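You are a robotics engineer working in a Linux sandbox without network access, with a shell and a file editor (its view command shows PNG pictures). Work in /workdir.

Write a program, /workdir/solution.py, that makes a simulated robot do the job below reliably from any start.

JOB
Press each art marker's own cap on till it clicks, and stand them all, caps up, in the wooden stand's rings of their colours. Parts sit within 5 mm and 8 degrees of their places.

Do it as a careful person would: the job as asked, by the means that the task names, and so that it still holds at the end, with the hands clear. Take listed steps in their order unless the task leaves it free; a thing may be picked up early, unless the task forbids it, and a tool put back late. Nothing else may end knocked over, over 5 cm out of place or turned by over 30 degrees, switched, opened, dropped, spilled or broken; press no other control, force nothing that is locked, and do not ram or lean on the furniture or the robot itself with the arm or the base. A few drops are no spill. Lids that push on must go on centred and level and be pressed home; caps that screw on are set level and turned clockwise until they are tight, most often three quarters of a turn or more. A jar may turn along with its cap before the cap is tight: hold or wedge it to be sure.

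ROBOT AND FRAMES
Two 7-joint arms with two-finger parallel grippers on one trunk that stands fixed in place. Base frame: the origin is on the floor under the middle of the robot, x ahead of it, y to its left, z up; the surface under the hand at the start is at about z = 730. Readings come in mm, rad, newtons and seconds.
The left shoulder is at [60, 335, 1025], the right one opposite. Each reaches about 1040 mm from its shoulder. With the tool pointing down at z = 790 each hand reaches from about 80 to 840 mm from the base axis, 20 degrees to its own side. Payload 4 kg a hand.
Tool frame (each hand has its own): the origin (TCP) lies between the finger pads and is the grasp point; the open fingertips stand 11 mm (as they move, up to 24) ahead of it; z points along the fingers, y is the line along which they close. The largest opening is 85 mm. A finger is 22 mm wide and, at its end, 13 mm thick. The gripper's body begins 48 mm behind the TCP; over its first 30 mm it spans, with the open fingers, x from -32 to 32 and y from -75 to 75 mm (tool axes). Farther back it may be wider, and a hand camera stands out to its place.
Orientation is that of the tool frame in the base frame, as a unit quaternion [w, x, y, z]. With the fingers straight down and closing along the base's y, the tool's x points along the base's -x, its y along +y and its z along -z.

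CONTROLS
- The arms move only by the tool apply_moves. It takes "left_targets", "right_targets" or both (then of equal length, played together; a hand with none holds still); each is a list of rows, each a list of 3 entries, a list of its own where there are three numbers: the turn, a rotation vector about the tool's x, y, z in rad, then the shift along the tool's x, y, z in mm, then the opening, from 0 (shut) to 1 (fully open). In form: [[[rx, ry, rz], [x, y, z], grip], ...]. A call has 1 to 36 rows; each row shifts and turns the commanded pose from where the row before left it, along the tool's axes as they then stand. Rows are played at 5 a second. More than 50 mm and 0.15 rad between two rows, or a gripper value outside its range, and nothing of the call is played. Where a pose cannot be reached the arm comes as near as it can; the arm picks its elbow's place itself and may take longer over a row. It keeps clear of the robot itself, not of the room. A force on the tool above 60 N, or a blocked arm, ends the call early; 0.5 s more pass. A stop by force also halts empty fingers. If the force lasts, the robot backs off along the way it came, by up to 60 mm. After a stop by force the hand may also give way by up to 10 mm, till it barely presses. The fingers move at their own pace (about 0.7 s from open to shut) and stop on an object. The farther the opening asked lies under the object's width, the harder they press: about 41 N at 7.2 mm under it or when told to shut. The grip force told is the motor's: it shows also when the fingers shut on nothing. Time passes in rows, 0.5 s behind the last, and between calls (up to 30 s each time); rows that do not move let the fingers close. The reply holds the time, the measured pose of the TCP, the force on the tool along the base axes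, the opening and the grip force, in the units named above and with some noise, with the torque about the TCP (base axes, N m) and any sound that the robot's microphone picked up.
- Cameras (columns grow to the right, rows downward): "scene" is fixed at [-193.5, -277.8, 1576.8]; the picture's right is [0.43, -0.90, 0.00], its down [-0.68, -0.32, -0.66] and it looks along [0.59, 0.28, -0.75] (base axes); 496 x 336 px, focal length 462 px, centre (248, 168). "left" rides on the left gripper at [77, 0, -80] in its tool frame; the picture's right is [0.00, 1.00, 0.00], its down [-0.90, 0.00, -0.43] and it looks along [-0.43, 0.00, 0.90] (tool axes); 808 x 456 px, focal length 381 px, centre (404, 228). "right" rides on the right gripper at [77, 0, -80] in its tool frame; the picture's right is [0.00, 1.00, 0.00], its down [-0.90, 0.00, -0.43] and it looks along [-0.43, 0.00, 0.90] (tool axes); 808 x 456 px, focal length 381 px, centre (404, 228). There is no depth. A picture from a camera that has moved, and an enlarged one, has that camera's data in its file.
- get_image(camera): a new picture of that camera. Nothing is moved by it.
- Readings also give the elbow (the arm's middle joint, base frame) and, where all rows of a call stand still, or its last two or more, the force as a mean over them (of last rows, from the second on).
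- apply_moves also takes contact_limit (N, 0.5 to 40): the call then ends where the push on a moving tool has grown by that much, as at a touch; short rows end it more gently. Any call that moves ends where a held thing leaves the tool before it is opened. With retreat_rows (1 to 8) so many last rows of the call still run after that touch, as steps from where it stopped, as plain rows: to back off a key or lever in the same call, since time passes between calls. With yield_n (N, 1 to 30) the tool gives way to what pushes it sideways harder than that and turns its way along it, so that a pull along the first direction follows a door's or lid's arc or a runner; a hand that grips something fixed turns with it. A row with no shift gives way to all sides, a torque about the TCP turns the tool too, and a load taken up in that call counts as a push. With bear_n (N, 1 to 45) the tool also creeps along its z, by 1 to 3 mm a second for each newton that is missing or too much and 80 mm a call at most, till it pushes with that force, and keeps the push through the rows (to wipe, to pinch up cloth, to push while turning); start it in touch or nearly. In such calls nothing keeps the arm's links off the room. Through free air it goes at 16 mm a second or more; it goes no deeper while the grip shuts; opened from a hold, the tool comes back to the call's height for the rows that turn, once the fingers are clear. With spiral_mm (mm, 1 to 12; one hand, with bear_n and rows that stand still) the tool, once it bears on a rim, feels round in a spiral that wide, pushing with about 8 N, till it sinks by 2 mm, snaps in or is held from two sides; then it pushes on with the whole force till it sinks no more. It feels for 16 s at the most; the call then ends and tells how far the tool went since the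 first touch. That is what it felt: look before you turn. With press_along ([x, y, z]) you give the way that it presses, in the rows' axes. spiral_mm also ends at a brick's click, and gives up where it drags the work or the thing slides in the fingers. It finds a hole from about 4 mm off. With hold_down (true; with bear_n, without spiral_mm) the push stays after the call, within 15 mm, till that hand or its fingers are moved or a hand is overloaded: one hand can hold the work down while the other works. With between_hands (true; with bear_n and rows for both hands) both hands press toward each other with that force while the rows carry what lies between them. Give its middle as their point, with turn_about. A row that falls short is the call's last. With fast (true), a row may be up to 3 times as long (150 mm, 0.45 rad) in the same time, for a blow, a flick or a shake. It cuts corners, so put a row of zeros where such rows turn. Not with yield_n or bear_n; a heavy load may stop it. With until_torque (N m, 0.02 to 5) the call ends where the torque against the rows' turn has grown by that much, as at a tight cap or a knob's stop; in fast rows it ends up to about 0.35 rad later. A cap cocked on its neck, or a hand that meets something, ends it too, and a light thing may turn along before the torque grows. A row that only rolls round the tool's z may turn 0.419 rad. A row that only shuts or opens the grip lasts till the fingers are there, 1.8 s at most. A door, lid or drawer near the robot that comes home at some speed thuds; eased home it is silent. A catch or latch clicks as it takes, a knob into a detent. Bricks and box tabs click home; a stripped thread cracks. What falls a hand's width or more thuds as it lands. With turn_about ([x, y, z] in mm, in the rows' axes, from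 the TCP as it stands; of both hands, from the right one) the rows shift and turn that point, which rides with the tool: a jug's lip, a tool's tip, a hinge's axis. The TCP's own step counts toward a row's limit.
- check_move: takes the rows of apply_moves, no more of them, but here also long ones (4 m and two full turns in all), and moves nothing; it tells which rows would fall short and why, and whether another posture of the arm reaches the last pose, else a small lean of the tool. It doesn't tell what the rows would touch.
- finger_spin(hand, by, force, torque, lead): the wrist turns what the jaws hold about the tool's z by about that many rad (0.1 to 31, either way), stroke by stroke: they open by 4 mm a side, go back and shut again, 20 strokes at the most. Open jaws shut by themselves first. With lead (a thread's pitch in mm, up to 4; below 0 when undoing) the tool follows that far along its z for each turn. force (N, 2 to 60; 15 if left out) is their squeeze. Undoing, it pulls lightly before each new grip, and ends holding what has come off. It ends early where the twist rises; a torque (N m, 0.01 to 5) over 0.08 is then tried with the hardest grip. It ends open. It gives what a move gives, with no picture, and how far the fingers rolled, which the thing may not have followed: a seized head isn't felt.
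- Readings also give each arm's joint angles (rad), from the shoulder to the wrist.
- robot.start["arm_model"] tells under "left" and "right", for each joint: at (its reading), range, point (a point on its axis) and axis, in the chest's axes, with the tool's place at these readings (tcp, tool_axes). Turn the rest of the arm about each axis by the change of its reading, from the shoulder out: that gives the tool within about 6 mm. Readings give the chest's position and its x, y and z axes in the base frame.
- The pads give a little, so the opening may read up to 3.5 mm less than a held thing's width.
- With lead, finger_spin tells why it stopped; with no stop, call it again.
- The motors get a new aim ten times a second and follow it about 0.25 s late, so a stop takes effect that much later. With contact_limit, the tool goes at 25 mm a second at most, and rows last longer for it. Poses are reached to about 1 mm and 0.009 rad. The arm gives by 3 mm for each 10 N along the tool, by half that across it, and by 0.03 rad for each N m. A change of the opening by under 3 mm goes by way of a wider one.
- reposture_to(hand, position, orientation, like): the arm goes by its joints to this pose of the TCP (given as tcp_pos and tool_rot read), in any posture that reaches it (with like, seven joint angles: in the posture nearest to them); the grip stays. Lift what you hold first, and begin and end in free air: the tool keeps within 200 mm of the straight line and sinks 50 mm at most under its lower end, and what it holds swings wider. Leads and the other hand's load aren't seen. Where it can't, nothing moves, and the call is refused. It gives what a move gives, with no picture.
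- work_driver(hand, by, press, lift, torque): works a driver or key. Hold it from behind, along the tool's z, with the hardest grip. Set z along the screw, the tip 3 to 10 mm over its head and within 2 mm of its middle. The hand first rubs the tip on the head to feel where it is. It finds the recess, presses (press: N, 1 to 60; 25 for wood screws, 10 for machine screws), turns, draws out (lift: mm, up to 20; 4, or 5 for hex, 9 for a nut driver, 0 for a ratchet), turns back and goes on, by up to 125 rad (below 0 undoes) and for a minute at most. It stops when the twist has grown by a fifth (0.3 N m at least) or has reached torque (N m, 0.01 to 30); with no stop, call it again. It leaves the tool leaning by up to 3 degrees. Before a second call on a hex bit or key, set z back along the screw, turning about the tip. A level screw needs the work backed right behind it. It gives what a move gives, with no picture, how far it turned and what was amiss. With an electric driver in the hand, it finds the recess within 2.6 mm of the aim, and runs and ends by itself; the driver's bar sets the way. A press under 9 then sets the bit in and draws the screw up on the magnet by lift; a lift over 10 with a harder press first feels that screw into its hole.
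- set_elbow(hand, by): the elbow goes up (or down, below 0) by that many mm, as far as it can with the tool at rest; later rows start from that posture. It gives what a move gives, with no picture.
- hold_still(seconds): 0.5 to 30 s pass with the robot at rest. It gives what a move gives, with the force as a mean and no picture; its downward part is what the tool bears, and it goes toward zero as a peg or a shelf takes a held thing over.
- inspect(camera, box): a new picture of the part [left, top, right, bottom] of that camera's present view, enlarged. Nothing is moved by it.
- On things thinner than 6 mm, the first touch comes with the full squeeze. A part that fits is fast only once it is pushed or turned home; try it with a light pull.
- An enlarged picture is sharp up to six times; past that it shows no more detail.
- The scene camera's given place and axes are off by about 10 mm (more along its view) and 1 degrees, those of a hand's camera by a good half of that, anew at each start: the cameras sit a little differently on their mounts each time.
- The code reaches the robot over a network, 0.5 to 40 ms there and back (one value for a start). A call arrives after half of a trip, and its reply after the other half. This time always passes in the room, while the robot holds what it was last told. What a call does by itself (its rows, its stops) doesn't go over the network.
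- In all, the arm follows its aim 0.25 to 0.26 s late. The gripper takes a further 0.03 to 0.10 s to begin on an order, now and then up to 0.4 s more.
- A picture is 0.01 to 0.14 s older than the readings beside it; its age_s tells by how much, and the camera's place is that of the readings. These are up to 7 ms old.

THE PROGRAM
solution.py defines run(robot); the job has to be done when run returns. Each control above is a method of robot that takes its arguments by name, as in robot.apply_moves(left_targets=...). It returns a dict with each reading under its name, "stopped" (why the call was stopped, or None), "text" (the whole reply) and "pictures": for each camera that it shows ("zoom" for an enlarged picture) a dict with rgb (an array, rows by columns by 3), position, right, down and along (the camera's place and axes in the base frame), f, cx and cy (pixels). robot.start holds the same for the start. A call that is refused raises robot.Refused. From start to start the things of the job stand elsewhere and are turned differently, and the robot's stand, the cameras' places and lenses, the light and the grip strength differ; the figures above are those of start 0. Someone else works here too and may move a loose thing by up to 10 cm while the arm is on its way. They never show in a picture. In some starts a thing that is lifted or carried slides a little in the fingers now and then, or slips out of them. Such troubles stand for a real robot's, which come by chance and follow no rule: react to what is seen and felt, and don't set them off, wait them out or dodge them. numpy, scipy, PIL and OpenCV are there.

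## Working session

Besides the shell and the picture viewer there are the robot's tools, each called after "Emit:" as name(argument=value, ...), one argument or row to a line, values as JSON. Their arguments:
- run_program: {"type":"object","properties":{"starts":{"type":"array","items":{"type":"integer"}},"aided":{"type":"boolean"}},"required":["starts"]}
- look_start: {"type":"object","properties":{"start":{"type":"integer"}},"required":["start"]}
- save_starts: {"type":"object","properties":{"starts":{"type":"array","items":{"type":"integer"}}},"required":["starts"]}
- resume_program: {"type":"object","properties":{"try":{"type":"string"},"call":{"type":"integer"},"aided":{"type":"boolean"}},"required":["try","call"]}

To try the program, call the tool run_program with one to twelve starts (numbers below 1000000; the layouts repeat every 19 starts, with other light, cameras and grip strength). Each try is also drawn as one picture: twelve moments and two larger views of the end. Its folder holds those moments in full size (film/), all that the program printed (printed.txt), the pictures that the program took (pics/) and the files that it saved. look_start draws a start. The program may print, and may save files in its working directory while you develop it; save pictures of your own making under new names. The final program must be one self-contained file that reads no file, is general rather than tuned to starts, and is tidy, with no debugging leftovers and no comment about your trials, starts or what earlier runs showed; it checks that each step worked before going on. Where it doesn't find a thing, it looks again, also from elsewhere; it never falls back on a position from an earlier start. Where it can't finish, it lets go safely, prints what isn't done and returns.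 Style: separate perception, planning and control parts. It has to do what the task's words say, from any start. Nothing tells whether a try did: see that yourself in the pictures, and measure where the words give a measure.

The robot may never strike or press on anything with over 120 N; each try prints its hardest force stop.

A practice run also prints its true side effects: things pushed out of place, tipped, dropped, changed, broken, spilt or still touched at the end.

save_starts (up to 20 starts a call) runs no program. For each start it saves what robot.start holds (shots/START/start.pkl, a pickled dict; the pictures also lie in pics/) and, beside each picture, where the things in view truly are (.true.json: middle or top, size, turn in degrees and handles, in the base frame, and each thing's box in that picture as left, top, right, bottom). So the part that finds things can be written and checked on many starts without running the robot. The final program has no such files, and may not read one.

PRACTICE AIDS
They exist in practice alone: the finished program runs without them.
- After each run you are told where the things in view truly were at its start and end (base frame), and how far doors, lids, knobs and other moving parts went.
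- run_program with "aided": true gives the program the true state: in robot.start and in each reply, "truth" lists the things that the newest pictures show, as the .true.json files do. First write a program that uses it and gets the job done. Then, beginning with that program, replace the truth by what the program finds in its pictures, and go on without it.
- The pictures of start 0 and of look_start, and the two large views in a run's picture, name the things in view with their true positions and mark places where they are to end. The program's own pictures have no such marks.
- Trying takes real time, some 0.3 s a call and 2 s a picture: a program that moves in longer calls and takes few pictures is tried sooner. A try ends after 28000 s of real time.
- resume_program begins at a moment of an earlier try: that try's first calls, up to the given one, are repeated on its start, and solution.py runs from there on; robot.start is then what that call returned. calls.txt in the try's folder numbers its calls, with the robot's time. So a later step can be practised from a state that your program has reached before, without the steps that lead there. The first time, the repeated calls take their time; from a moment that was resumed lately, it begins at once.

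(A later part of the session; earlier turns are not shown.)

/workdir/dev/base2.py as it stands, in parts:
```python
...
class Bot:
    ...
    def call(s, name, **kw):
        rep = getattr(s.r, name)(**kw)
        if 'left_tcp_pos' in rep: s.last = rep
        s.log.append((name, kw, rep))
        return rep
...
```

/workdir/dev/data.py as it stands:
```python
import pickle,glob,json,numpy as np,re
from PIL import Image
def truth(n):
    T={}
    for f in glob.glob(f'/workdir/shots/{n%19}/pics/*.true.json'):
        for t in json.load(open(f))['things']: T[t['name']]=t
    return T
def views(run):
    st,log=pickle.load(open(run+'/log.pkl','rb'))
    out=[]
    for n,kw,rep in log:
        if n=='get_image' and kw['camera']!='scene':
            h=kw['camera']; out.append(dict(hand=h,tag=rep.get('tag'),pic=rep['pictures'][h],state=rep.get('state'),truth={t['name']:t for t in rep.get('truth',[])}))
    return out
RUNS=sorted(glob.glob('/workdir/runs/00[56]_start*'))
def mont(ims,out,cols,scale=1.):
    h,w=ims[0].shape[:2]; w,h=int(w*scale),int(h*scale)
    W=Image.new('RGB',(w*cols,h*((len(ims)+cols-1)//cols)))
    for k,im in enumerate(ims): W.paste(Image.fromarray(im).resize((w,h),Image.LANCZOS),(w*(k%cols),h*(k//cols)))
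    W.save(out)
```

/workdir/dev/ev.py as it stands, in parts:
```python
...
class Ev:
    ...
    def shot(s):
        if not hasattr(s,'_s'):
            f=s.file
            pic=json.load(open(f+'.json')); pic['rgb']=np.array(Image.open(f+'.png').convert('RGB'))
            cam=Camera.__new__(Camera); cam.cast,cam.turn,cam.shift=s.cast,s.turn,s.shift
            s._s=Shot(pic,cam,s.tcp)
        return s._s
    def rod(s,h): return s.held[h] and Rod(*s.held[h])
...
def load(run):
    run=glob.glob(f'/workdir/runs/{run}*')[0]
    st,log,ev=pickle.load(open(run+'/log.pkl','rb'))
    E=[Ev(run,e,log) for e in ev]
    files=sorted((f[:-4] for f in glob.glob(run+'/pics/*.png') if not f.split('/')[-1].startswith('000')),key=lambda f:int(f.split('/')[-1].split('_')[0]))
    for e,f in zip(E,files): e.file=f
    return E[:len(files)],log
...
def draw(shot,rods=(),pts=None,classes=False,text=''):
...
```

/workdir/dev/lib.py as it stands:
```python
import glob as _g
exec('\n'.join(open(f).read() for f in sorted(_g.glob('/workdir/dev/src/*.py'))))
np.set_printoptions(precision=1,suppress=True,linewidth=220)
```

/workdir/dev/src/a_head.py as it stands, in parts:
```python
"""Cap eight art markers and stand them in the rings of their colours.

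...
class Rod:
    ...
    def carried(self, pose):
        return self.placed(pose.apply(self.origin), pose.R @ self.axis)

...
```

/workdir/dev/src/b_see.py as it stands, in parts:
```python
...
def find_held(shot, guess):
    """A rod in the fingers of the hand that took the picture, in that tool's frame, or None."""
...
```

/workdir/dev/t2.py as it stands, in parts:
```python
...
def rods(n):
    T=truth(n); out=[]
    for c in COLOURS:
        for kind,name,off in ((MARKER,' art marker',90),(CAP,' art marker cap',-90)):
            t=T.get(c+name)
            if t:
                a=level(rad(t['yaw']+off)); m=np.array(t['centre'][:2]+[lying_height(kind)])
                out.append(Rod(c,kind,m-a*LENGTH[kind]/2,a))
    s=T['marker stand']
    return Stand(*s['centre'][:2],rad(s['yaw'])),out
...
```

```bash
cd /workdir/runs; cat 009_start0/trace.txt | cut -c1-260 | head -120
```

```text
[0] > survey t=0 sw 22 43
[22] > finish yellow t=43 sw 15 16
[22] > fetch yellow marker t=43 sw 15 16
[22] > search yellow marker t=43 sw 15 16
[43]    !! apply_moves ["stopped in row 10 (left hand): the force on the tool changed by as much as was asked; the commanded pose now lies on the row's line, as far along as the tool got"]
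[43]    feel left True went 23.7 of 27.0 z 755.0 F [-0.3 -0.2  0.6] tip None
[46]    held marker mid [ 2.9  0.1 16.5] d [ 0.8  0.8 -1.5] daxis [-0.  -0.4  0.1] score 0.64
[46] > fetch yellow cap t=77 sw 38 29
[54]    !! apply_moves ["stopped in row 10 (right hand): the force on the tool changed by as much as was asked; the commanded pose now lies on the row's line, as far along as the tool got"]
[54]    feel right True went 24.5 of 27.0 z 755.7 F [0.7 0.4 0.9] tip None
[57]    held cap mid [ 1.7  0.  17.9] d [ 0.7 -0.3  0.6] daxis [-0.1  0.5 -0.2] score 0.70
[57] > press_cap t=91 sw 37 36
[63]    held marker mid [ 2.3  0.1 17.3] d [-0.6 -0.1  0.9] daxis [-0.   2.6 -0. ] score 0.45
[64]    held cap mid [ 2.3  0.  18.3] d [0.6 0.  0.4] daxis [0.  7.7 0.1] score 0.77
[64]    offered dnib [-1.8  0.4 -0.2] score 0.41
[69]    !! apply_moves ["stopped in row 18 (right hand): the force on the tool changed by as much as was asked; the commanded pose now lies on the row's line, as far along as the tool got"]
[69]    feel right True went 44.3 of 53.1 z 965.4 F [-0.4  0.5 -0.6] tip [ 331.9 -237.   943.3]
[70]    !! apply_moves ["stopped in row 9 (right hand): the force on the tool changed by as much as was asked; the commanded pose now lies on the row's line, as far along as the tool got"]
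[70]    feel right True went 13.0 of 24.0 z 970.0 F [-0.7 -1.5 -2.1] tip [ 341.8 -230.2  948. ]
[72]    held marker mid [ 3.5  0.1 20.9] d [1.2 0.1 3.5] daxis [-0.   7.6 -0.1] score 0.42
[73]    held cap mid [ 2.5  0.  18.4] d [0.2 0.  0.1] daxis [0.  1.1 0. ] score 0.60
[73]    offered dnib [-3.1 -5.1  0.3] score 0.26
[75]    !! apply_moves ["stopped in row 18 (right hand): the force on the tool changed by as much as was asked; the commanded pose now lies on the row's line, as far along as the tool got"]
[75]    feel right True went 45.4 of 53.7 z 972.9 F [-0.3 -0.6 -1. ] tip [ 348.  -228.3  950.5]
[76]    !! apply_moves ["stopped in row 9 (right hand): the force on the tool changed by as much as was asked; the commanded pose now lies on the row's line, as far along as the tool got"]
[76]    feel right True went 12.0 of 24.0 z 978.4 F [ 0.3 -2.3 -2.6] tip [ 356.6 -221.7  955.8]
[78]    held marker mid [ 3.5  0.2 20.9] d [0.  0.1 0.1] daxis [-0.   0.2 -0.3] score 0.41
[79]    held cap mid [ 2.7  0.  18.5] d [0.1 0.  0.1] daxis [-0.   0.5 -0.1] score 0.60
[79]    offered dnib [-3.2 -5.3  0.3] score 0.26
[83]    !! apply_moves ["stopped in row 18 (right hand): the force on the tool changed by as much as was asked; the commanded pose now lies on the row's line, as far along as the tool got"]
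[83]    feel right True went 45.9 of 53.9 z 980.7 F [ 0.1 -0.1 -1.2] tip [ 364.2 -219.   958.1]
[84]    !! apply_moves ["stopped in row 9 (right hand): the force on the tool changed by as much as was asked; the commanded pose now lies on the row's line, as far along as the tool got"]
[84]    feel right True went 12.6 of 24.0 z 986.4 F [ 0.8 -2.2 -2.2] tip [ 373.1 -211.8  963.7]
[85] MISHAP press_cap the cap did not click
[85] > press_cap t=141 sw 39 61
[91]    held marker mid [ 5.6  0.  19.7] d [ 2.1 -0.2 -1.3] daxis [ 0.  -2.2  0.3] score 0.52
[92]    held cap mid [ 3.3  0.1 18.7] d [0.6 0.  0.3] daxis [0.  3.1 0. ] score 0.62
[92]    offered dnib [-1.9 -2.3  0.4] score 0.40
[94]    !! apply_moves ["stopped in row 18 (right hand): the force on the tool changed by as much as was asked; the commanded pose now lies on the row's line, as far along as the tool got"]
[94]    feel right True went 44.8 of 53.8 z 963.8 F [-0.8 -0.6  0.1] tip [ 333.  -238.6  938.6]
[95]    !! apply_moves ["stopped in row 8 (right hand): the force on the tool changed by as much as was asked; the commanded pose now lies on the row's line, as far along as the tool got"]
[95]    feel right True went 12.0 of 24.0 z 969.7 F [-0.4 -2.2 -0.6] tip [ 340.9 -231.8  944.4]
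[97]    held marker mid [ 5.6  0.  19.5] d [-0.1 -0.  -0.2] daxis [ 0.  -0.3  0.1] score 0.48
[98]    held cap mid [ 2.4  0.  18.7] d [-0.9 -0.  -0.1] daxis [ 0.  -3.4  0. ] score 0.69
[98]    offered dnib [-2.  -1.8  0.4] score 0.28
[101]    !! apply_moves ["stopped in row 19 (right hand): the force on the tool changed by as much as was asked; the commanded pose now lies on the row's line, as far along as the tool got"]
[101]    feel right True went 44.3 of 54.3 z 971.5 F [-1.  -1.1 -2. ] tip [ 346.1 -230.1  946.1]
[102]    !! apply_moves ["stopped in row 8 (right hand): the force on the tool changed by as much as was asked; the commanded pose now lies on the row's line, as far along as the tool got"]
[102]    feel right True went 11.0 of 24.0 z 977.5 F [ 0.3 -2.1 -1.5] tip [ 352.6 -223.6  952.2]
[104]    held marker mid [ 5.6 -0.1 19.3] d [ 0.  -0.1 -0.2] daxis [ 0.  -0.1  0.2] score 0.47
[105]    held cap mid [ 2.7  0.  18.9] d [ 0.3 -0.   0.2] daxis [-0.   1.7 -0. ] score 0.69
[105]    offered dnib [-2.1 -2.2  0.1] score 0.28
[108]    !! apply_moves ["stopped in row 19 (right hand): the force on the tool changed by as much as was asked; the commanded pose now lies on the row's line, as far along as the tool got"]
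[108]    feel right True went 45.0 of 54.2 z 981.1 F [ 0.7 -1.5 -1.1] tip [ 359.1 -221.3  955.1]
[109]    !! apply_moves ["stopped in row 8 (right hand): the force on the tool changed by as much as was asked; the commanded pose now lies on the row's line, as far along as the tool got"]
[109]    feel right True went 11.8 of 24.0 z 986.6 F [ 0.3 -3.2 -1.2] tip [ 366.4 -213.7  960.7]
[110] MISHAP press_cap the cap did not click
[110] > press_cap t=185 sw 37 60
[116]    held marker mid [ 7.4  0.  18.9] d [ 1.8  0.2 -0.4] daxis [-0.  -0.5 -0.2] score 0.59
[117]    held cap mid [ 2.1  0.  16.9] d [-0.6 -0.  -2. ] daxis [ 0.  -2.4  0.1] score 0.70
[117]    offered dnib [-2.3 -1.   0. ] score 0.40
[122]    !! apply_moves ['heard: snap', "stopped in row 18 (right hand): the force on the tool changed by as much as was asked; the commanded pose now lies on the row's line, as far along as the tool got"]
[122]    feel right True went 43.7 of 53.6 z 962.2 F [-0.7 -1.   0. ] tip [ 331.3 -239.3  939.4]
[124] > hand_over t=206 sw 38 61
[128]    held capped marker mid [10.8 -0.3 15.2] d [-0.6 -0.4 -3.5] daxis [-0.   0.1 -0.3] score 0.46
[133]    feel right False went 32.8 of 32.0 z 1025.8 F [-0.4  0.   0.8] tip None
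[136] > stand_up t=225 sw 74 36
[142]    held capped marker mid [ 2.8 -0.7 78.3] d [-1.6  3.5  4.5] daxis [ 0.9  1.8 -0.1] score 0.75
[144]    held capped marker mid [ 2.3 -0.5 79.2] d [-0.5  0.1  0.8] daxis [-0.1  0.5  0. ] score 0.93
[147]    !! apply_moves ["stopped in row 17 (right hand): the force on the tool changed by as much as was asked; the commanded pose now lies on the row's line, as far along as the tool got"]
[147]    feel right True went 45.8 of 64.0 z 883.5 F [ 0.5 -0.8  1.2] tip [413.1  -2.1 733.7]
[150]    standing yellow dtop [ 0.2  1.4 -0.3] score 0.66
[150] > finish green t=248 sw 27 42
[150] > fetch green marker t=248 sw 27 42
Traceback (most recent call last):
  File "solution.py", line 1552, in run
    try: _run(_Rec(robot))
         ~~~~^^^^^^^^^^^^^
  File "solution.py", line 1469, in run
    job.run()
    ~~~~~~~^^
  File "solution.py", line 1460, in run
    self.finish(colour)
    ~~~~~~~~~~~^^^^^^^^
  File "solution.py", line 1548, in _fin2
    _fin(s,c)
    ~~~~^^^^^
  File "solution.py", line 1504, in g
    try: return f(s,*a,**k)
                ~^^^^^^^^^^
  File "solution.py", line 1442, in finish
    self.next_step(colour)
    ~~~~~~~~~~~~~~^^^^^^^^
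  File "solution.py", line 1433, in next_step
    self.fetch(colour, CAP if left == MARKER else MARKER)
    ~~~~~~~~~~^^^^^^^^^^^^^^^^^^^^^^^^^^^^^^^^^^^^^^^^^^^
  File "solution.py", line 1504, in g
    try: return f(s,*a,**k)
                ~^^^^^^^^^^
  File "solution.py", line 1262, in fetch
    hand = self.pick_up(colour, kind)
  File "solution.py", line 1246, in pick_up
    self.arms.settle(hand, pose.backed(24), point=fingertip(grasp.opening) * EZ)
    ~~~~~~~~~~~~~~~~^^^^^^^^^^^^^^^^^^^^^^^^^^^^^^^^^^^^^^^^^^^^^^^^^^^^^^^^^^^^
  File "solution.py", line 1054, in settle
    self.move({hand: [goal]}, step)
    ~~~~~~~~~^^^^^^^^^^^^^^^^^^^^^^
  File "solution.py", line 1030, in move
    trouble = self._play({hand: self._rows(hand, goals, step) + [self._still(hand)]
  File "solution.py", line 1018, in _play
    self.reading = self.robot.apply_moves(**targets, **options)
                   ~~~~~~~~~~~~~~~~~~~~~~^^^^^^^^^^^^^^^^^^^^^^
  File "solution.py", line 1490, in f
    if rep.get('t',0)>TLIMIT: raise TimeoutError('time limit of the trial')
                              ^^^^^^^^^^^^^^^^^^^^^^^^^^^^^^^^^^^^^^^^^^^^^
TimeoutError: time limit of the trial
```

View /workdir/runs/009_start6/film.png

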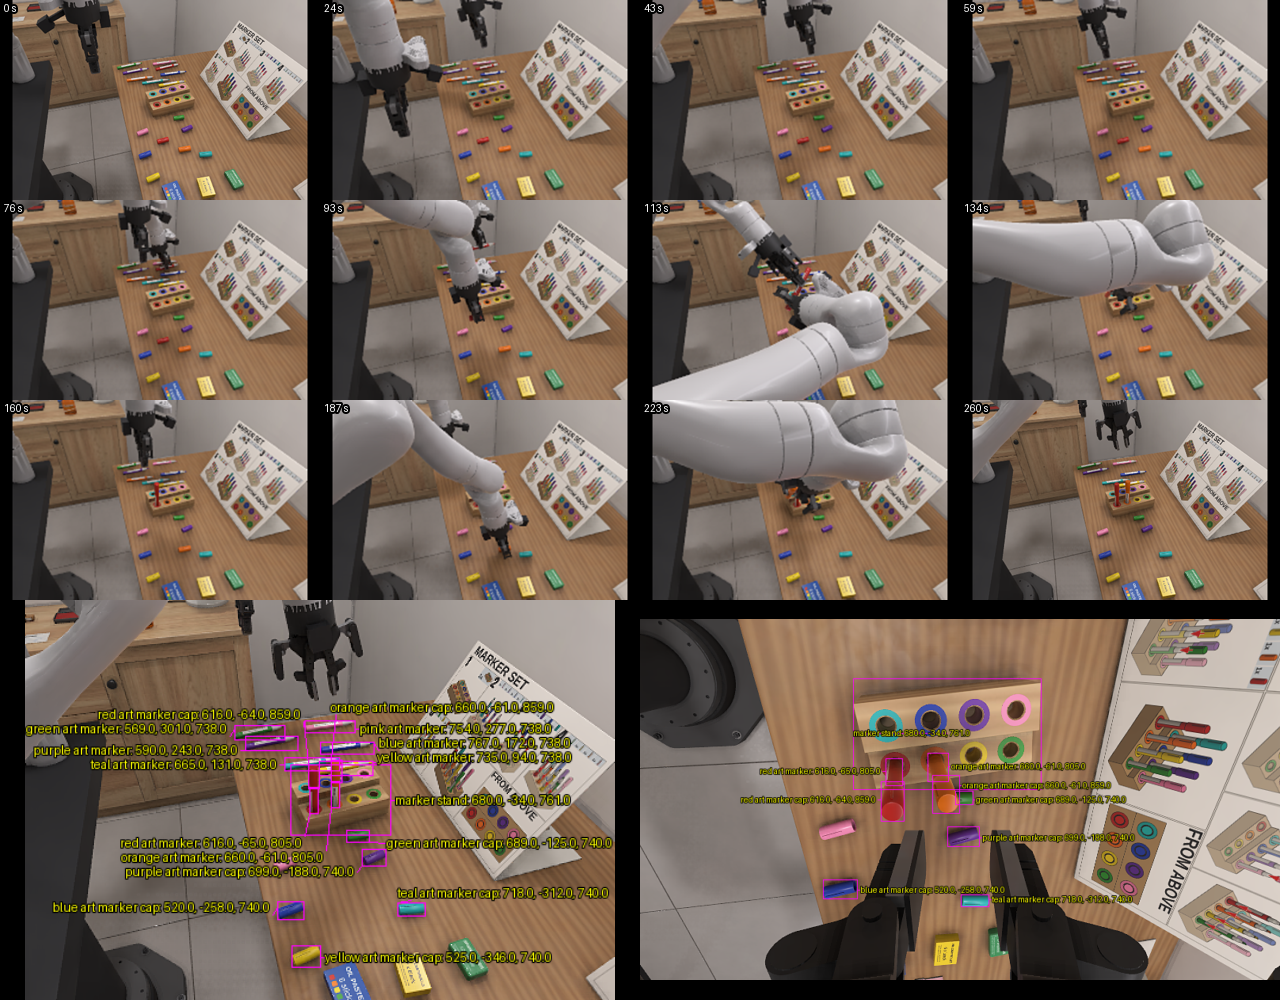

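```bash
cd /workdir/dev; cat > t5.py <<'E'
from ev import *
import sys
E,log=load(sys.argv[1])
for k in range(int(sys.argv[2]),int(sys.argv[3])+1):
    n,kw,r=log[k-1]
    if 'refused' in r: print(k,n,r); continue
    T={t['name']:t for t in r.get('truth',[])}
    c=sys.argv[4] if len(sys.argv)>4 else ''
    m,cp=T.get(c+' art marker'),T.get(c+' art marker cap')
    print(k,n,{a:(len(b) if isinstance(b,list) else b) for a,b in kw.items()},'t',r['t'],'L',np.array(r['left_tcp_pos']),np.array(r['left_force']),'R',np.array(r['right_tcp_pos']),np.array(r['right_force']),r.get('heard'),
      '' if not(m and cp) else 'dist %.1f'%np.linalg.norm(np.subtract(m['centre'],cp['centre'])))
E
python3 t5.py 009_start0 64 78 yellow;  python3 t5.py 009_start0 117 124 yellow; python3 - <<'E'
import pickle
st,log,ev=pickle.load(open('/workdir/runs/009_start0/log.pkl','rb'))
print(log[68][2]['text']); print(log[69][2]['text'])
E
grep -v "!! apply_moves \[\"stopped in row" ../runs/009_start6/trace.txt | cut -c1-200 | head -70
```

```text
t: 112.3
left_tcp_pos: [374.2, -186.2, 987.6]
left_tool_rot: [0.295, -0.233, 0.883, -0.281]
left_force: [-0.9, 0.9, 0.9]
left_wrist_torque: [-0.05, 0.0, 0.02]
left_width: 15.1
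left_grip_force: 41.2
left_joint angles: [0.607, 0.754, -1.126, 1.813, 1.682, 1.22, 0.213]
left_elbow: [299.7, 176.2, 1337.8]
right_tcp_pos: [354.4, -235.2, 965.4]
right_tool_rot: [-0.341, 0.814, 0.458, -0.11]
right_force: [-0.4, 0.5, -0.6]
right_wrist_torque: [0.01, -0.02, 0.0]
right_width: 17.6
right_grip_force: 40.9
right_joint angles: [-0.829, 1.033, -1.449, 1.716, 0.309, 1.452, 0.335]
right_elbow: [296.3, -600.9, 1244.5]
right joints allow a turn about the tool's z of: [4.363, -3.491]
chest position: [0.0, 0.2, 1024.8]
chest axes: [[1.0, 0.0, 0.0], [0.0, 1.0, 0.0], [0.0, 0.0, 1.0]]
stopped in row 18 (right hand): the force on the tool changed by as much as was asked; the commanded pose now lies on the row's line, as far along as the tool got
t: 114.7
left_tcp_pos: [382.5, -179.3, 991.9]
left_tool_rot: [0.304, -0.242, 0.879, -0.278]
left_force: [0.7, 2.2, 0.5]
left_wrist_torque: [-0.03, 0.06, -0.02]
left_width: 15.1
left_grip_force: 40.5
left_joint angles: [0.599, 0.742, -1.119, 1.815, 1.679, 1.227, 0.209]
left_elbow: [297.6, 179.9, 1336.6]
right_tcp_pos: [364.3, -228.1, 970.0]
right_tool_rot: [-0.338, 0.814, 0.459, -0.112]
right_force: [-0.7, -1.5, -2.1]
right_wrist_torque: [-0.02, 0.02, 0.04]
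right_width: 17.6
right_grip_force: 41.1
right_joint angles: [-0.794, 1.026, -1.438, 1.676, 0.304, 1.468, 0.333]
right_elbow: [300.8, -592.6, 1247.3]
right joints allow a turn about the tool's z of: [4.363, -3.491]
chest position: [0.0, 0.2, 1024.8]
chest axes: [[1.0, 0.0, 0.0], [0.0, 1.0, 0.0], [0.0, 0.0, 1.0]]
stopped in row 9 (right hand): the force on the tool changed by as much as was asked; the commanded pose now lies on the row's line, as far along as the tool got
[0] > survey t=0 sw 8 16
[22] > finish red t=43 sw 24 20
[22] > fetch red marker t=43 sw 24 20
[22] > search red marker t=43 sw 24 20
[46]    feel left True went 24.3 of 27.0 z 755.8 F [0.  0.1 1. ] tip None
[49]    held marker mid [10.9  0.1 22. ] d [0.2 0.9 0. ] daxis [ 0.   1.2 -0.1] score 0.72
[49] > fetch red cap t=78 sw 22 19
[57]    feel right True went 24.4 of 27.0 z 755.3 F [ 0.5 -0.5  0.2] tip None
[60]    held cap mid [-1.1 -0.  17.3] d [-0.6 -1.   0.6] daxis [-0.   0.7  0. ] score 0.94
[60] > press_cap t=93 sw 22 29
[66]    held marker mid [10.9 -0.  22. ] d [ 0.  -0.1 -0. ] daxis [ 0.  -0.7 -0.2] score 0.68
[67]    held cap mid [-1.4 -0.1 17.7] d [-0.2 -0.1  0.4] daxis [-0.  -0.5  0.1] score 1.00
[67]    offered dnib [-0.9 -0.1 -0.4] score 0.34
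[70]    !! apply_moves ['heard: snap']
[70]    feel right False went 48.2 of 54.4 z 961.3 F [-6.3 -4.9 -4.9] tip [ 538.6 -248.8  941.4]
[72] > hand_over t=116 sw 36 69
[74]    held capped marker mid [15.5  0.  24.3] d [0.7 0.  1.3] daxis [ 0.  -3.3 -0. ] score 0.59
[79]    feel right False went 32.2 of 32.0 z 1023.0 F [1.  0.1 0.8] tip None
[82] > stand_up t=130 sw 82 49
[87]    held capped marker mid [ 3.5  0.8 79.9] d [-0.6 -1.5  4.9] daxis [-1.4  1.   0.1] score 0.66
[89]    held capped marker mid [ 3.2  0.9 80.9] d [-0.3  0.1  0.9] daxis [-0.1  0.5 -0. ] score 0.56
[94]    feel right True went 45.8 of 64.0 z 885.7 F [ 1.6 -0.7  1.5] tip [615.8 -64.6 734. ]
[97]    standing red dtop [-0.4  0.1 -2.1] score 0.45
[97] > finish orange t=154 sw 33 49
[97] > fetch orange marker t=154 sw 33 49
[97] > search orange marker t=154 sw 33 49
[110]    feel left True went 23.9 of 27.0 z 755.4 F [-0.4  1.   1. ] tip None
[113]    held marker mid [ 3.   0.1 17.9] d [ 0.7 -0.1 -0.9] daxis [-0.   0.3  0.1] score 0.70
[113] > fetch orange cap t=175 sw 28 32
[122]    feel right True went 24.6 of 27.0 z 755.7 F [-0.3  0.1  1.3] tip None
[125]    held cap mid [-0.8 -0.  18.8] d [-0.4 -0.3  1.3] daxis [-0.1  1.8  0.3] score 0.85
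[125] > press_cap t=190 sw 28 25
[131]    held marker mid [ 3.  -0.2 17.8] d [-0.1 -0.2 -0.1] daxis [-0.  -0.5  0.1] score 0.46
[132]    held cap mid [-0.3 -0.  18.1] d [ 0.5 -0.  -0.7] daxis [ 0. -0. -0.] score 1.00
[132]    offered dnib [-1.5 -0.4 -0.5] score 0.34
[136]    !! apply_moves ['heard: snap']
[136]    feel right False went 49.7 of 54.3 z 962.4 F [-6.3 -5.8 -6.3] tip [ 538.3 -247.5  943.5]
[138] > hand_over t=213 sw 42 66
[142]    held capped marker mid [ 6.6 -0.1 19. ] d [-0.2  0.1  0.5] daxis [ 0.  -3.1 -0.1] score 0.40
[147]    feel right False went 31.4 of 32.0 z 1020.1 F [ 0.5 -0.3  0. ] tip None
[150] > stand_up t=231 sw 84 43
[155]    held capped marker mid [ 3.4  0.8 76.4] d [-0.7 -0.9  0.9] daxis [-1.3  1.4  0.1] score 0.63
[157]    held capped marker mid [ 4.4  0.8 78. ] d [1.  0.  1.6] daxis [ 0.1  1.2 -0. ] score 0.40
[161]    feel right True went 43.6 of 64.0 z 885.3 F [-0.6  0.6  0.8] tip [659.2 -60.  736.5]
[164]    standing orange dtop [-0.8  0.2 -0.8] score 0.26
[164] > inspect t=255 sw 40 51
Traceback (most recent call last):
  File "solution.py", line 1552, in run
    try: _run(_Rec(robot))
         ~~~~^^^^^^^^^^^^^
  File "solution.py", line 1469, in run
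    job.run()
    ~~~~~~~^^
  File "solution.py", line 1461, in run
    self.inspect(self.standing)
    ~~~~~~~~~~~~^^^^^^^^^^^^^^^
  File "solution.py", line 1504, in g
    try: return f(s,*a,**k)
                ~^^^^^^^^^^
  File "solution.py", line 1404, in inspect
    shot = self.view(hand, self.stand.pose.p + 90 * EZ, 300.0, rad(heading))
  File "solution.py", line 1121, in view
    self.travel(hand, plan_view(hand, target, distance, heading))
    ~~~~~~~~~~~^^^^^^^^^^^^^^^^^^^^^^^^^^^^^^^^^^^^^^^^^^^^^^^^^^
  File "solution.py", line 1118, in travel
    self.go({hand: goal})
    ~~~~~~~^^^^^^^^^^^^^^
  File "solution.py", line 1103, in go
    self.arms.move(paths)
  File "/workdir/dev/t5.py", line 10, in <module>
    print(k,n,{a:(len(b) if isinstance(b,list) else b) for a,b in kw.items()},'t',r['t'],'L',np.array(r['left_tcp_pos']),np.array(r['left_force']),'R',np.array(r['right_tcp_pos']),np.array(r['right_force']),r.get('heard'),
                                                                                  ~^^^^^
KeyError: 't'
Traceback (most recent call last):
  File "/workdir/dev/t5.py", line 10, in <module>
    print(k,n,{a:(len(b) if isinstance(b,list) else b) for a,b in kw.items()},'t',r['t'],'L',np.array(r['left_tcp_pos']),np.array(r['left_force']),'R',np.array(r['right_tcp_pos']),np.array(r['right_force']),r.get('heard'),
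                                                                                  ~^^^^^
KeyError: 't'
```

```bash
cd /workdir/dev; grep -v "!! apply_moves \[\"stopped in row" ../runs/009_start13/trace.txt | cut -c1-260 | head -64
```

```text
[0] > survey t=0 sw 46 15
[22] > finish red t=45 sw 28 15
[22] > fetch red marker t=45 sw 28 15
[22] > search red marker t=45 sw 28 15
[38]    feel left True went 23.7 of 27.0 z 754.7 F [-0.3 -0.1  0.7] tip None
[41]    held marker mid [ 1.2  0.1 16.6] d [ 0.2  0.1 -1.1] daxis [-0.  -0.3  0.2] score 0.62
[41] > fetch red cap t=72 sw 28 13
[49]    feel right True went 23.9 of 27.0 z 757.6 F [-0.4  0.1  1. ] tip None
[52]    held cap mid [-2.2 -0.  19.4] d [-2.   0.3  0.2] daxis [ 0.  -1.5 -0.1] score 0.91
[52] > press_cap t=89 sw 29 32
[58]    held marker mid [ 1.1 -0.2 17.7] d [-0.1 -0.2  1.1] daxis [ 0.   1.3 -0. ] score 0.39
[59]    held cap mid [-1.6 -0.2 18.6] d [ 0.6 -0.2 -0.7] daxis [-0.   2.1  0.1] score 0.97
[59]    offered dnib [-0.8 -1.  -0.7] score 0.36
[64]    !! apply_moves ['heard: snap', "stopped in row 18 (right hand): the force on the tool changed by as much as was asked; the commanded pose now lies on the row's line, as far along as the tool got"]
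[64]    feel right True went 46.3 of 53.5 z 962.3 F [ 0.2 -0.2 -1.4] tip [ 413.1 -160.9  942.7]
[66] > hand_over t=114 sw 31 126
[68]    held capped marker mid [-5.   0.1 17.3] d [-10.1   0.2  -0.7] daxis [ 0.  -2.6 -0.2] score 0.36
[71]    feel right False went 32.1 of 32.0 z 1015.7 F [-0.4  0.7 -0.1] tip None
[74] > stand_up t=126 sw 80 95
[79]    held capped marker mid [ 0.7  0.3 81.2] d [-3.3 -1.   5.7] daxis [-1.3  0.3  0.1] score 0.44
[81]    held capped marker mid [-1.3  0.6 88. ] d [-2.   0.3  6.8] daxis [ 0.4  0.6 -0. ] score 0.56
[86]    feel right True went 26.7 of 64.0 z 911.6 F [ 0.4 -0.5  0.1] tip [529.   86.2 753.1]
[87]    !! apply_moves ['the right tool went since the first touch: [1.4, -4.2, -35.9]', 'stopped in row 2 (right hand): it sank and bears again, or is held from two sides; the commanded pose is now the measured one']
[88]    feel right True went 0.0 of 64.0 z 875.5 F [-1.2 -0.5  0.3] tip [532.9  79.5 717.3]
[91]    standing red dtop [-0.  1. -2.] score 0.21
[91] > finish orange t=159 sw 41 67
[91] > fetch orange marker t=159 sw 41 67
[99]    feel left True went 23.8 of 27.0 z 756.3 F [-0.4 -0.7  0.4] tip None
[102]    held marker mid [ 1.6  0.1 18.4] d [ 0.3  0.  -0.3] daxis [-0.   0.1 -0. ] score 0.80
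[102] > fetch orange cap t=178 sw 36 32
[111]    feel right True went 24.3 of 27.0 z 757.4 F [ 0.1 -0.6  0.9] tip None
[114]    held cap mid [-0.6  0.1 20.7] d [-0.6 -0.3  1.6] daxis [-0.   2.1  0.2] score 0.91
[114] > press_cap t=194 sw 36 31
[120]    held marker mid [ 2.  -0.1 20.6] d [ 0.4 -0.2  2.2] daxis [0.  1.8 0.1] score 0.41
[121]    held cap mid [ 0.1 -0.1 19.9] d [ 0.6 -0.2 -0.8] daxis [-0.1  0.2  0.3] score 0.94
[121]    offered dnib [-1.4 -1.6 -0.5] score 0.35
[124]    !! apply_moves ['heard: snap', "stopped in row 19 (right hand): the force on the tool changed by as much as was asked; the commanded pose now lies on the row's line, as far along as the tool got"]
[124]    feel right True went 46.6 of 54.3 z 960.3 F [ 1.7 -1.3 -0.5] tip [ 412.5 -161.7  940.6]
[126] > hand_over t=216 sw 38 103
[128]    held capped marker mid [-1.9 -0.  19.2] d [-7.9  0.1 -0.9] daxis [ 0.  -5.9  0. ] score 0.57
[133]    feel right False went 33.0 of 32.0 z 1014.9 F [0.  0.2 0.9] tip None
[136] > stand_up t=229 sw 80 72
[142]    held capped marker mid [ 2.3  0.5 85.3] d [-2.1 -1.  10.8] daxis [-1.  -1.6  0.1] score 0.48
[144]    held capped marker mid [ 1.3  0.5 85.7] d [-1.   0.   0.4] daxis [-0.2  0.9  0. ] score 0.85
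[149]    feel right True went 23.4 of 64.0 z 912.7 F [ 0.6 -0.5  1.1] tip [485.7  80.6 756.2]
Traceback (most recent call last):
  File "solution.py", line 1552, in run
    try: _run(_Rec(robot))
         ~~~~^^^^^^^^^^^^^
  File "solution.py", line 1469, in run
    job.run()
    ~~~~~~~^^
  File "solution.py", line 1460, in run
    self.finish(colour)
    ~~~~~~~~~~~^^^^^^^^
  File "solution.py", line 1548, in _fin2
    _fin(s,c)
    ~~~~^^^^^
  File "solution.py", line 1504, in g
    try: return f(s,*a,**k)
                ~^^^^^^^^^^
  File "solution.py", line 1442, in finish
    self.next_step(colour)
    ~~~~~~~~~~~~~~^^^^^^^^
```

```bash
cd /workdir/dev; python3 - <<'E'
s=open('t5.py').read()
s=s.replace("    print(k,n,{a","    if n=='get_image':\n        print(k,'image',kw['camera'],m and (m['centre'],m['tilt']),cp and (cp['centre'],cp['tilt'])); continue\n    print(k,n,{a")
open('t5.py','w').write(s)
E
python3 t5.py 009_start0 63 76 yellow;  python3 t5.py 009_start0 117 128 yellow; python3 t5.py 009_start13 58 91 red
cat > t6.py <<'E'
from ev import *
import sys
E,log=load(sys.argv[1]); calls=[int(a) for a in sys.argv[2:]]
ims=[]
for e in E:
    if e.call in calls:
        r=e.rod(e.hand); rods=[]
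        if r and 'check_hold' in e.where:
            f=find_held(e.shot,r); rods=[f and f.carried(e.shot.tool)]
        ims.append(draw(e.shot,rods,text=str(e.call))[:,200:610])
mont(ims,'m.png',4,1)
E
python3 t6.py 009_start13 58 59 68 79 81 91 128 144
```

```text
63 image left ([379.0, -197.0, 971.0], 114) ([301.0, -268.0, 922.0], 117)
64 image right ([379.0, -197.0, 971.0], 114) ([301.0, -268.0, 922.0], 117)
65 apply_moves {'right_targets': 4} t 105.3 L [ 368.5 -189.4  983.9] [ 0.1 -0.4 -0.1] R [ 322.3 -259.6  946. ] [ 0.   0.3 -0.5] None dist 92.1
66 apply_moves {'right_targets': 2} t 106.2 L [ 368.4 -189.6  984. ] [ 0.1  0.8 -0.1] R [ 321.5 -261.3  947.2] [ 1.2 -0.7  0.3] None dist 94.0
67 apply_moves {'right_targets': 2} t 107.1 L [ 368.5 -189.5  984. ] [-0.9  0.  -0.9] R [ 321.2 -260.4  946. ] [ 0.4  0.5 -0.4] None dist 93.8
68 apply_moves {'right_targets': 2} t 108.1 L [ 368.4 -189.6  984. ] [-0.6  0.4  0.2] R [ 322.2 -259.7  947.3] [ 0.7  0.3 -0.5] None dist 92.1
69 apply_moves {'right_targets': 18, 'contact_limit': 10.0} t 112.3 L [ 374.2 -186.2  987.6] [-0.9  0.9  0.9] R [ 354.4 -235.2  965.4] [-0.4  0.5 -0.6] None dist 55.8
70 apply_moves {'right_targets': 9, 'contact_limit': 16.0} t 114.7 L [ 382.5 -179.3  991.9] [0.7 2.2 0.5] R [ 364.3 -228.1  970. ] [-0.7 -1.5 -2.1] None dist 54.4
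71 apply_moves {'right_targets': 8} t 116.9 L [ 382.2 -179.8  991.6] [-0.2  0.1  0.3] R [ 307.3 -269.7  939.4] [-0.1  0.  -0.5] None dist 129.9
72 image left ([393.0, -187.0, 979.0], 115) ([300.0, -262.0, 928.0], 110)
73 image right ([393.0, -187.0, 979.0], 115) ([300.0, -262.0, 928.0], 110)
74 apply_moves {'right_targets': 5} t 119.2 L [ 382.3 -179.8  991.6] [-0.6  1.  -0.7] R [ 339.  -252.1  954. ] [-0.2 -0.8  0.6] None dist 92.6
75 apply_moves {'right_targets': 18, 'contact_limit': 10.0} t 123.5 L [ 387.2 -175.8  994.8] [0.4 1.4 1.3] R [ 370.3 -225.2  972.9] [-0.3 -0.6 -1. ] None dist 53.8
76 apply_moves {'right_targets': 9, 'contact_limit': 16.0} t 126.0 L [ 394.9 -169.1 1000.1] [-1.2  1.7  1.7] R [ 378.7 -218.5  978.4] [ 0.3 -2.3 -2.6] None dist 54.8
117 image right ([373.0, -197.0, 972.0], 118) ([302.0, -270.0, 925.0], 112)
118 apply_moves {'right_targets': 3} t 196.6 L [ 364.2 -188.4  986.4] [-0.2  0.8 -0.2] R [ 322.2 -261.6  940.2] [-0.2 -0.5 -0.1] None dist 92.6
119 apply_moves {'right_targets': 2} t 197.5 L [ 364.2 -188.3  986.3] [ 0.5 -0.3 -0.2] R [ 322.2 -261.6  940.2] [ 0.   0.3 -0.8] None dist 92.6
120 apply_moves {'right_targets': 2} t 198.5 L [ 364.1 -188.3  986.3] [ 0.7  0.8 -0.2] R [ 322.7 -262.7  941.4] [ 0.6 -0.2  0.7] None dist 92.8
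121 apply_moves {'right_targets': 2} t 199.4 L [ 364.2 -188.3  986.3] [-0.2 -0.1 -0.5] R [ 323.1 -261.   940.2] [-0.8 -0.4  0.3] None dist 92.6
122 apply_moves {'right_targets': 18, 'contact_limit': 10.0} t 203.6 L [ 368.1 -184.9  989.3] [0.  1.3 0.8] R [ 351.4 -235.9  962.2] [-0.7 -1.   0. ] snap dist 53.8
123 apply_moves {'right_targets': 2} t 204.7 L [ 368.  -185.   989.1] [ 0.8  0.3 -0.5] R [ 350.9 -234.7  962.4] [-0.3 -0.9  0.4] None dist 53.6
124 apply_moves {'right_targets': 5} t 206.2 L [ 368.  -185.   989.2] [ 1.3  0.2 -1. ] R [ 393.3 -274.5 1031.5] [ 0.2 -0.5  0.4] None dist 53.6
125 apply_moves {'right_targets': 14} t 209.8 L [ 368.3 -184.9  989. ] [-0.6 -0.3  0. ] R [ 393.5 -333.5 1029.4] [0.2 0.8 0.7] None dist 53.6
126 apply_moves {'right_targets': 2} t 210.7 L [ 368.4 -184.9  988.9] [-0.1  1.  -0.4] R [ 393.3 -333.1 1029.5] [ 0.5  0.  -0.2] None dist 53.6
127 apply_moves {'left_targets': 13, 'right_targets': 13} t 213.8 L [ 359.  -173.   971.8] [ 0.3 -0.1 -0.1] R [ 360.3 -328.5 1126.1] [ 0.4 -0.2 -0.1] None dist 53.8
128 image left ([359.0, -191.0, 965.0], 42) ([360.0, -227.0, 1005.0], 42)
58 image left ([457.0, -120.0, 973.0], 116) ([380.0, -190.0, 923.0], 118)
59 image right ([457.0, -120.0, 973.0], 116) ([380.0, -190.0, 923.0], 118)
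60 apply_moves {'right_targets': 3} t 103.8 L [ 445.6 -113.2  984.6] [ 0.5 -0.2 -0.9] R [ 398.2 -190.9  941.3] [ 0.8 -0.4 -0.1] None dist 93.0
61 apply_moves {'right_targets': 2} t 104.8 L [ 445.5 -113.3  984.6] [-0.4  0.7 -0.1] R [ 397.6 -192.   942.3] [ 0.7  0.  -0.6] None dist 93.9
62 apply_moves {'right_targets': 2} t 105.7 L [ 445.5 -113.3  984.6] [-0.3  0.1  0.8] R [ 398.6 -192.3  941.5] [ 0.1 -0.3 -0.1] None dist 93.0
63 apply_moves {'right_targets': 2} t 106.6 L [ 445.5 -113.3  984.6] [-0.4  0.5  0.4] R [ 398.  -190.5  941.6] [ 0.8  0.  -0.3] None dist 92.4
64 apply_moves {'right_targets': 18, 'contact_limit': 10.0} t 110.9 L [ 451.  -109.4  987.7] [0.2 0.  0.6] R [ 429.5 -163.6  962.3] [ 0.2 -0.2 -1.4] snap dist 53.9
65 apply_moves {'right_targets': 2} t 112.2 L [ 450.8 -109.4  987.4] [-0.3 -0.3  0.1] R [ 429.3 -163.6  963.5] [0.3 1.1 0.8] None dist 54.4
66 apply_moves {'right_targets': 5} t 113.8 L [ 450.8 -109.5  987.5] [0.3 0.5 0.2] R [ 435.1 -241.1 1007.9] [ 0.8 -0.7  0.1] None dist 54.4
67 apply_moves {'left_targets': 13, 'right_targets': 13} t 116.9 L [ 436.9 -100.5  974.3] [ 0.6  0.6 -0.3] R [ 439.5 -248.  1126. ] [0.4 0.6 0. ] None dist 53.9
68 image left ([437.0, -115.0, 965.0], 41) ([438.0, -150.0, 1006.0], 41)
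69 apply_moves {'right_targets': 4} t 118.7 L [ 436.7 -100.6  974.3] [-0.8 -0.5 -0.4] R [ 439.2 -184.  1038.4] [-0.4  1.  -0.5] None dist 53.9
70 apply_moves {'right_targets': 2} t 119.6 L [ 436.7 -100.6  974.4] [ 0.6  0.6 -0.2] R [ 438.8 -184.1 1039.3] [ 0.1  0.1 -0.1] None dist 53.9
71 apply_moves {'right_targets': 7, 'contact_limit': 4.0} t 121.5 L [ 436.7 -100.6  974.4] [-0.3  0.1 -0.3] R [ 438.9 -162.4 1015.7] [-0.4  0.7 -0.1] None dist 53.9
72 apply_moves {'right_targets': 2} t 122.9 L [ 436.7 -101.   973.7] [-0.4 -2.5 -1.7] R [ 438.9 -161.9 1016.3] [-0.3  1.6  2.5] None dist 53.8
73 apply_moves {'left_targets': 2} t 124.2 L [ 436.6 -100.8  974.6] [0.9 0.6 0.2] R [ 438.6 -162.5 1015.8] [-0.4 -0.5 -0.1] None dist 54.6
74 apply_moves {'left_targets': 5} t 125.7 L [ 436.4  -27.1 1026.7] [-0.4 -0.1  0.4] R [ 438.6 -162.3 1015.8] [ 0.2 -0.6  0. ] None dist 54.6
75 apply_moves {'left_targets': 18} t 129.9 L [ 435.6  390.8 1030.7] [ 0.3 -0.2 -0.1] R [ 438.6 -162.3 1015.8] [0.4 0.3 0.1] None dist 53.8
76 apply_moves {'left_targets': 2} t 130.8 L [ 436.4  389.9 1030. ] [-0.5 -0.1 -0.6] R [ 438.6 -162.5 1015.8] [-0.8  0.9 -0.1] None dist 54.5
77 apply_moves {'right_targets': 20} t 135.4 L [ 436.3  390.  1030.1] [-0.1 -0.2  0. ] R [ 519.3   80.3 1066.3] [-0.6 -0.8 -0.2] None dist 54.2
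78 apply_moves {'right_targets': 2} t 136.3 L [ 436.4  389.9 1030. ] [-0.2 -0.1 -0.7] R [ 519.5   80.3 1065.1] [-0.4 -0.2 -0.5] None dist 54.2
79 image right ([524.0, 83.0, 995.0], 5) ([521.0, 80.0, 1049.0], 5)
80 apply_moves {'right_targets': 7} t 138.7 L [ 436.3  390.  1030. ] [-0.4  0.2  0.3] R [529.9  90.2 950.6] [ 0.3  0.1 -0.2] None dist 54.0
81 image right ([530.0, 88.0, 880.0], 0) ([530.0, 89.0, 934.0], 0)
82 apply_moves {'right_targets': 3} t 140.4 L [ 436.4  390.  1030. ] [ 0.4 -0.1  0.4] R [526.9  95.6 938.4] [ 0.1 -0.5 -0.2] None dist 54.0
83 apply_moves {'right_targets': 2} t 141.3 L [ 436.4  389.9 1030. ] [-0.5 -0.2  0.9] R [528.1  95.6 938.3] [-0.4  0.  -0.5] None dist 54.0
84 apply_moves {'right_targets': 2} t 142.2 L [ 436.4  390.  1030. ] [ 0.5 -0.4  0.9] R [526.7  94.5 938.5] [0.7 0.1 0. ] None dist 54.0
85 apply_moves {'right_targets': 2} t 143.2 L [ 436.4  390.  1030. ] [-0.2  0.4 -0.5] R [526.8  94.5 938.3] [-0.7  0.4 -0.2] None dist 54.0
86 apply_moves {'right_targets': 22, 'contact_limit': 4.0} t 146.1 L [ 436.3  390.  1030. ] [-0.5  0.3  0. ] R [526.8  95.6 911.6] [ 0.4 -0.5  0.1] None dist 54.0
87 apply_moves {'right_targets': 2, 'bear_n': 6.0, 'spiral_mm': 5, 'press_along': 3} t 155.3 L [ 436.4  389.9 1030. ] [ 0.5  0.1 -0.1] R [528.3  91.3 875.5] [-0.9 -0.3  0.4] None dist 54.0
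88 apply_moves {'right_targets': 22, 'contact_limit': 4.0} t 156.4 L [ 436.3  390.  1030. ] [ 0.8 -0.4 -0.1] R [528.3  91.5 875.5] [-1.2 -0.5  0.3] None dist 54.0
89 apply_moves {'right_targets': 2} t 157.6 L [ 436.4  390.  1030. ] [ 0.2 -0.3  0.2] R [528.3  91.4 875.4] [-0.5  0.7  0.2] None dist 54.0
90 apply_moves {'right_targets': 5} t 159.1 L [ 436.3  390.  1030. ] [-0.2 -0.1 -0.2] R [528.1  90.7 945. ] [-0.5 -0.2 -0.1] None dist 54.0
91 image right ([530.0, 86.0, 805.0], 0) ([530.0, 87.0, 859.0], 0)
```

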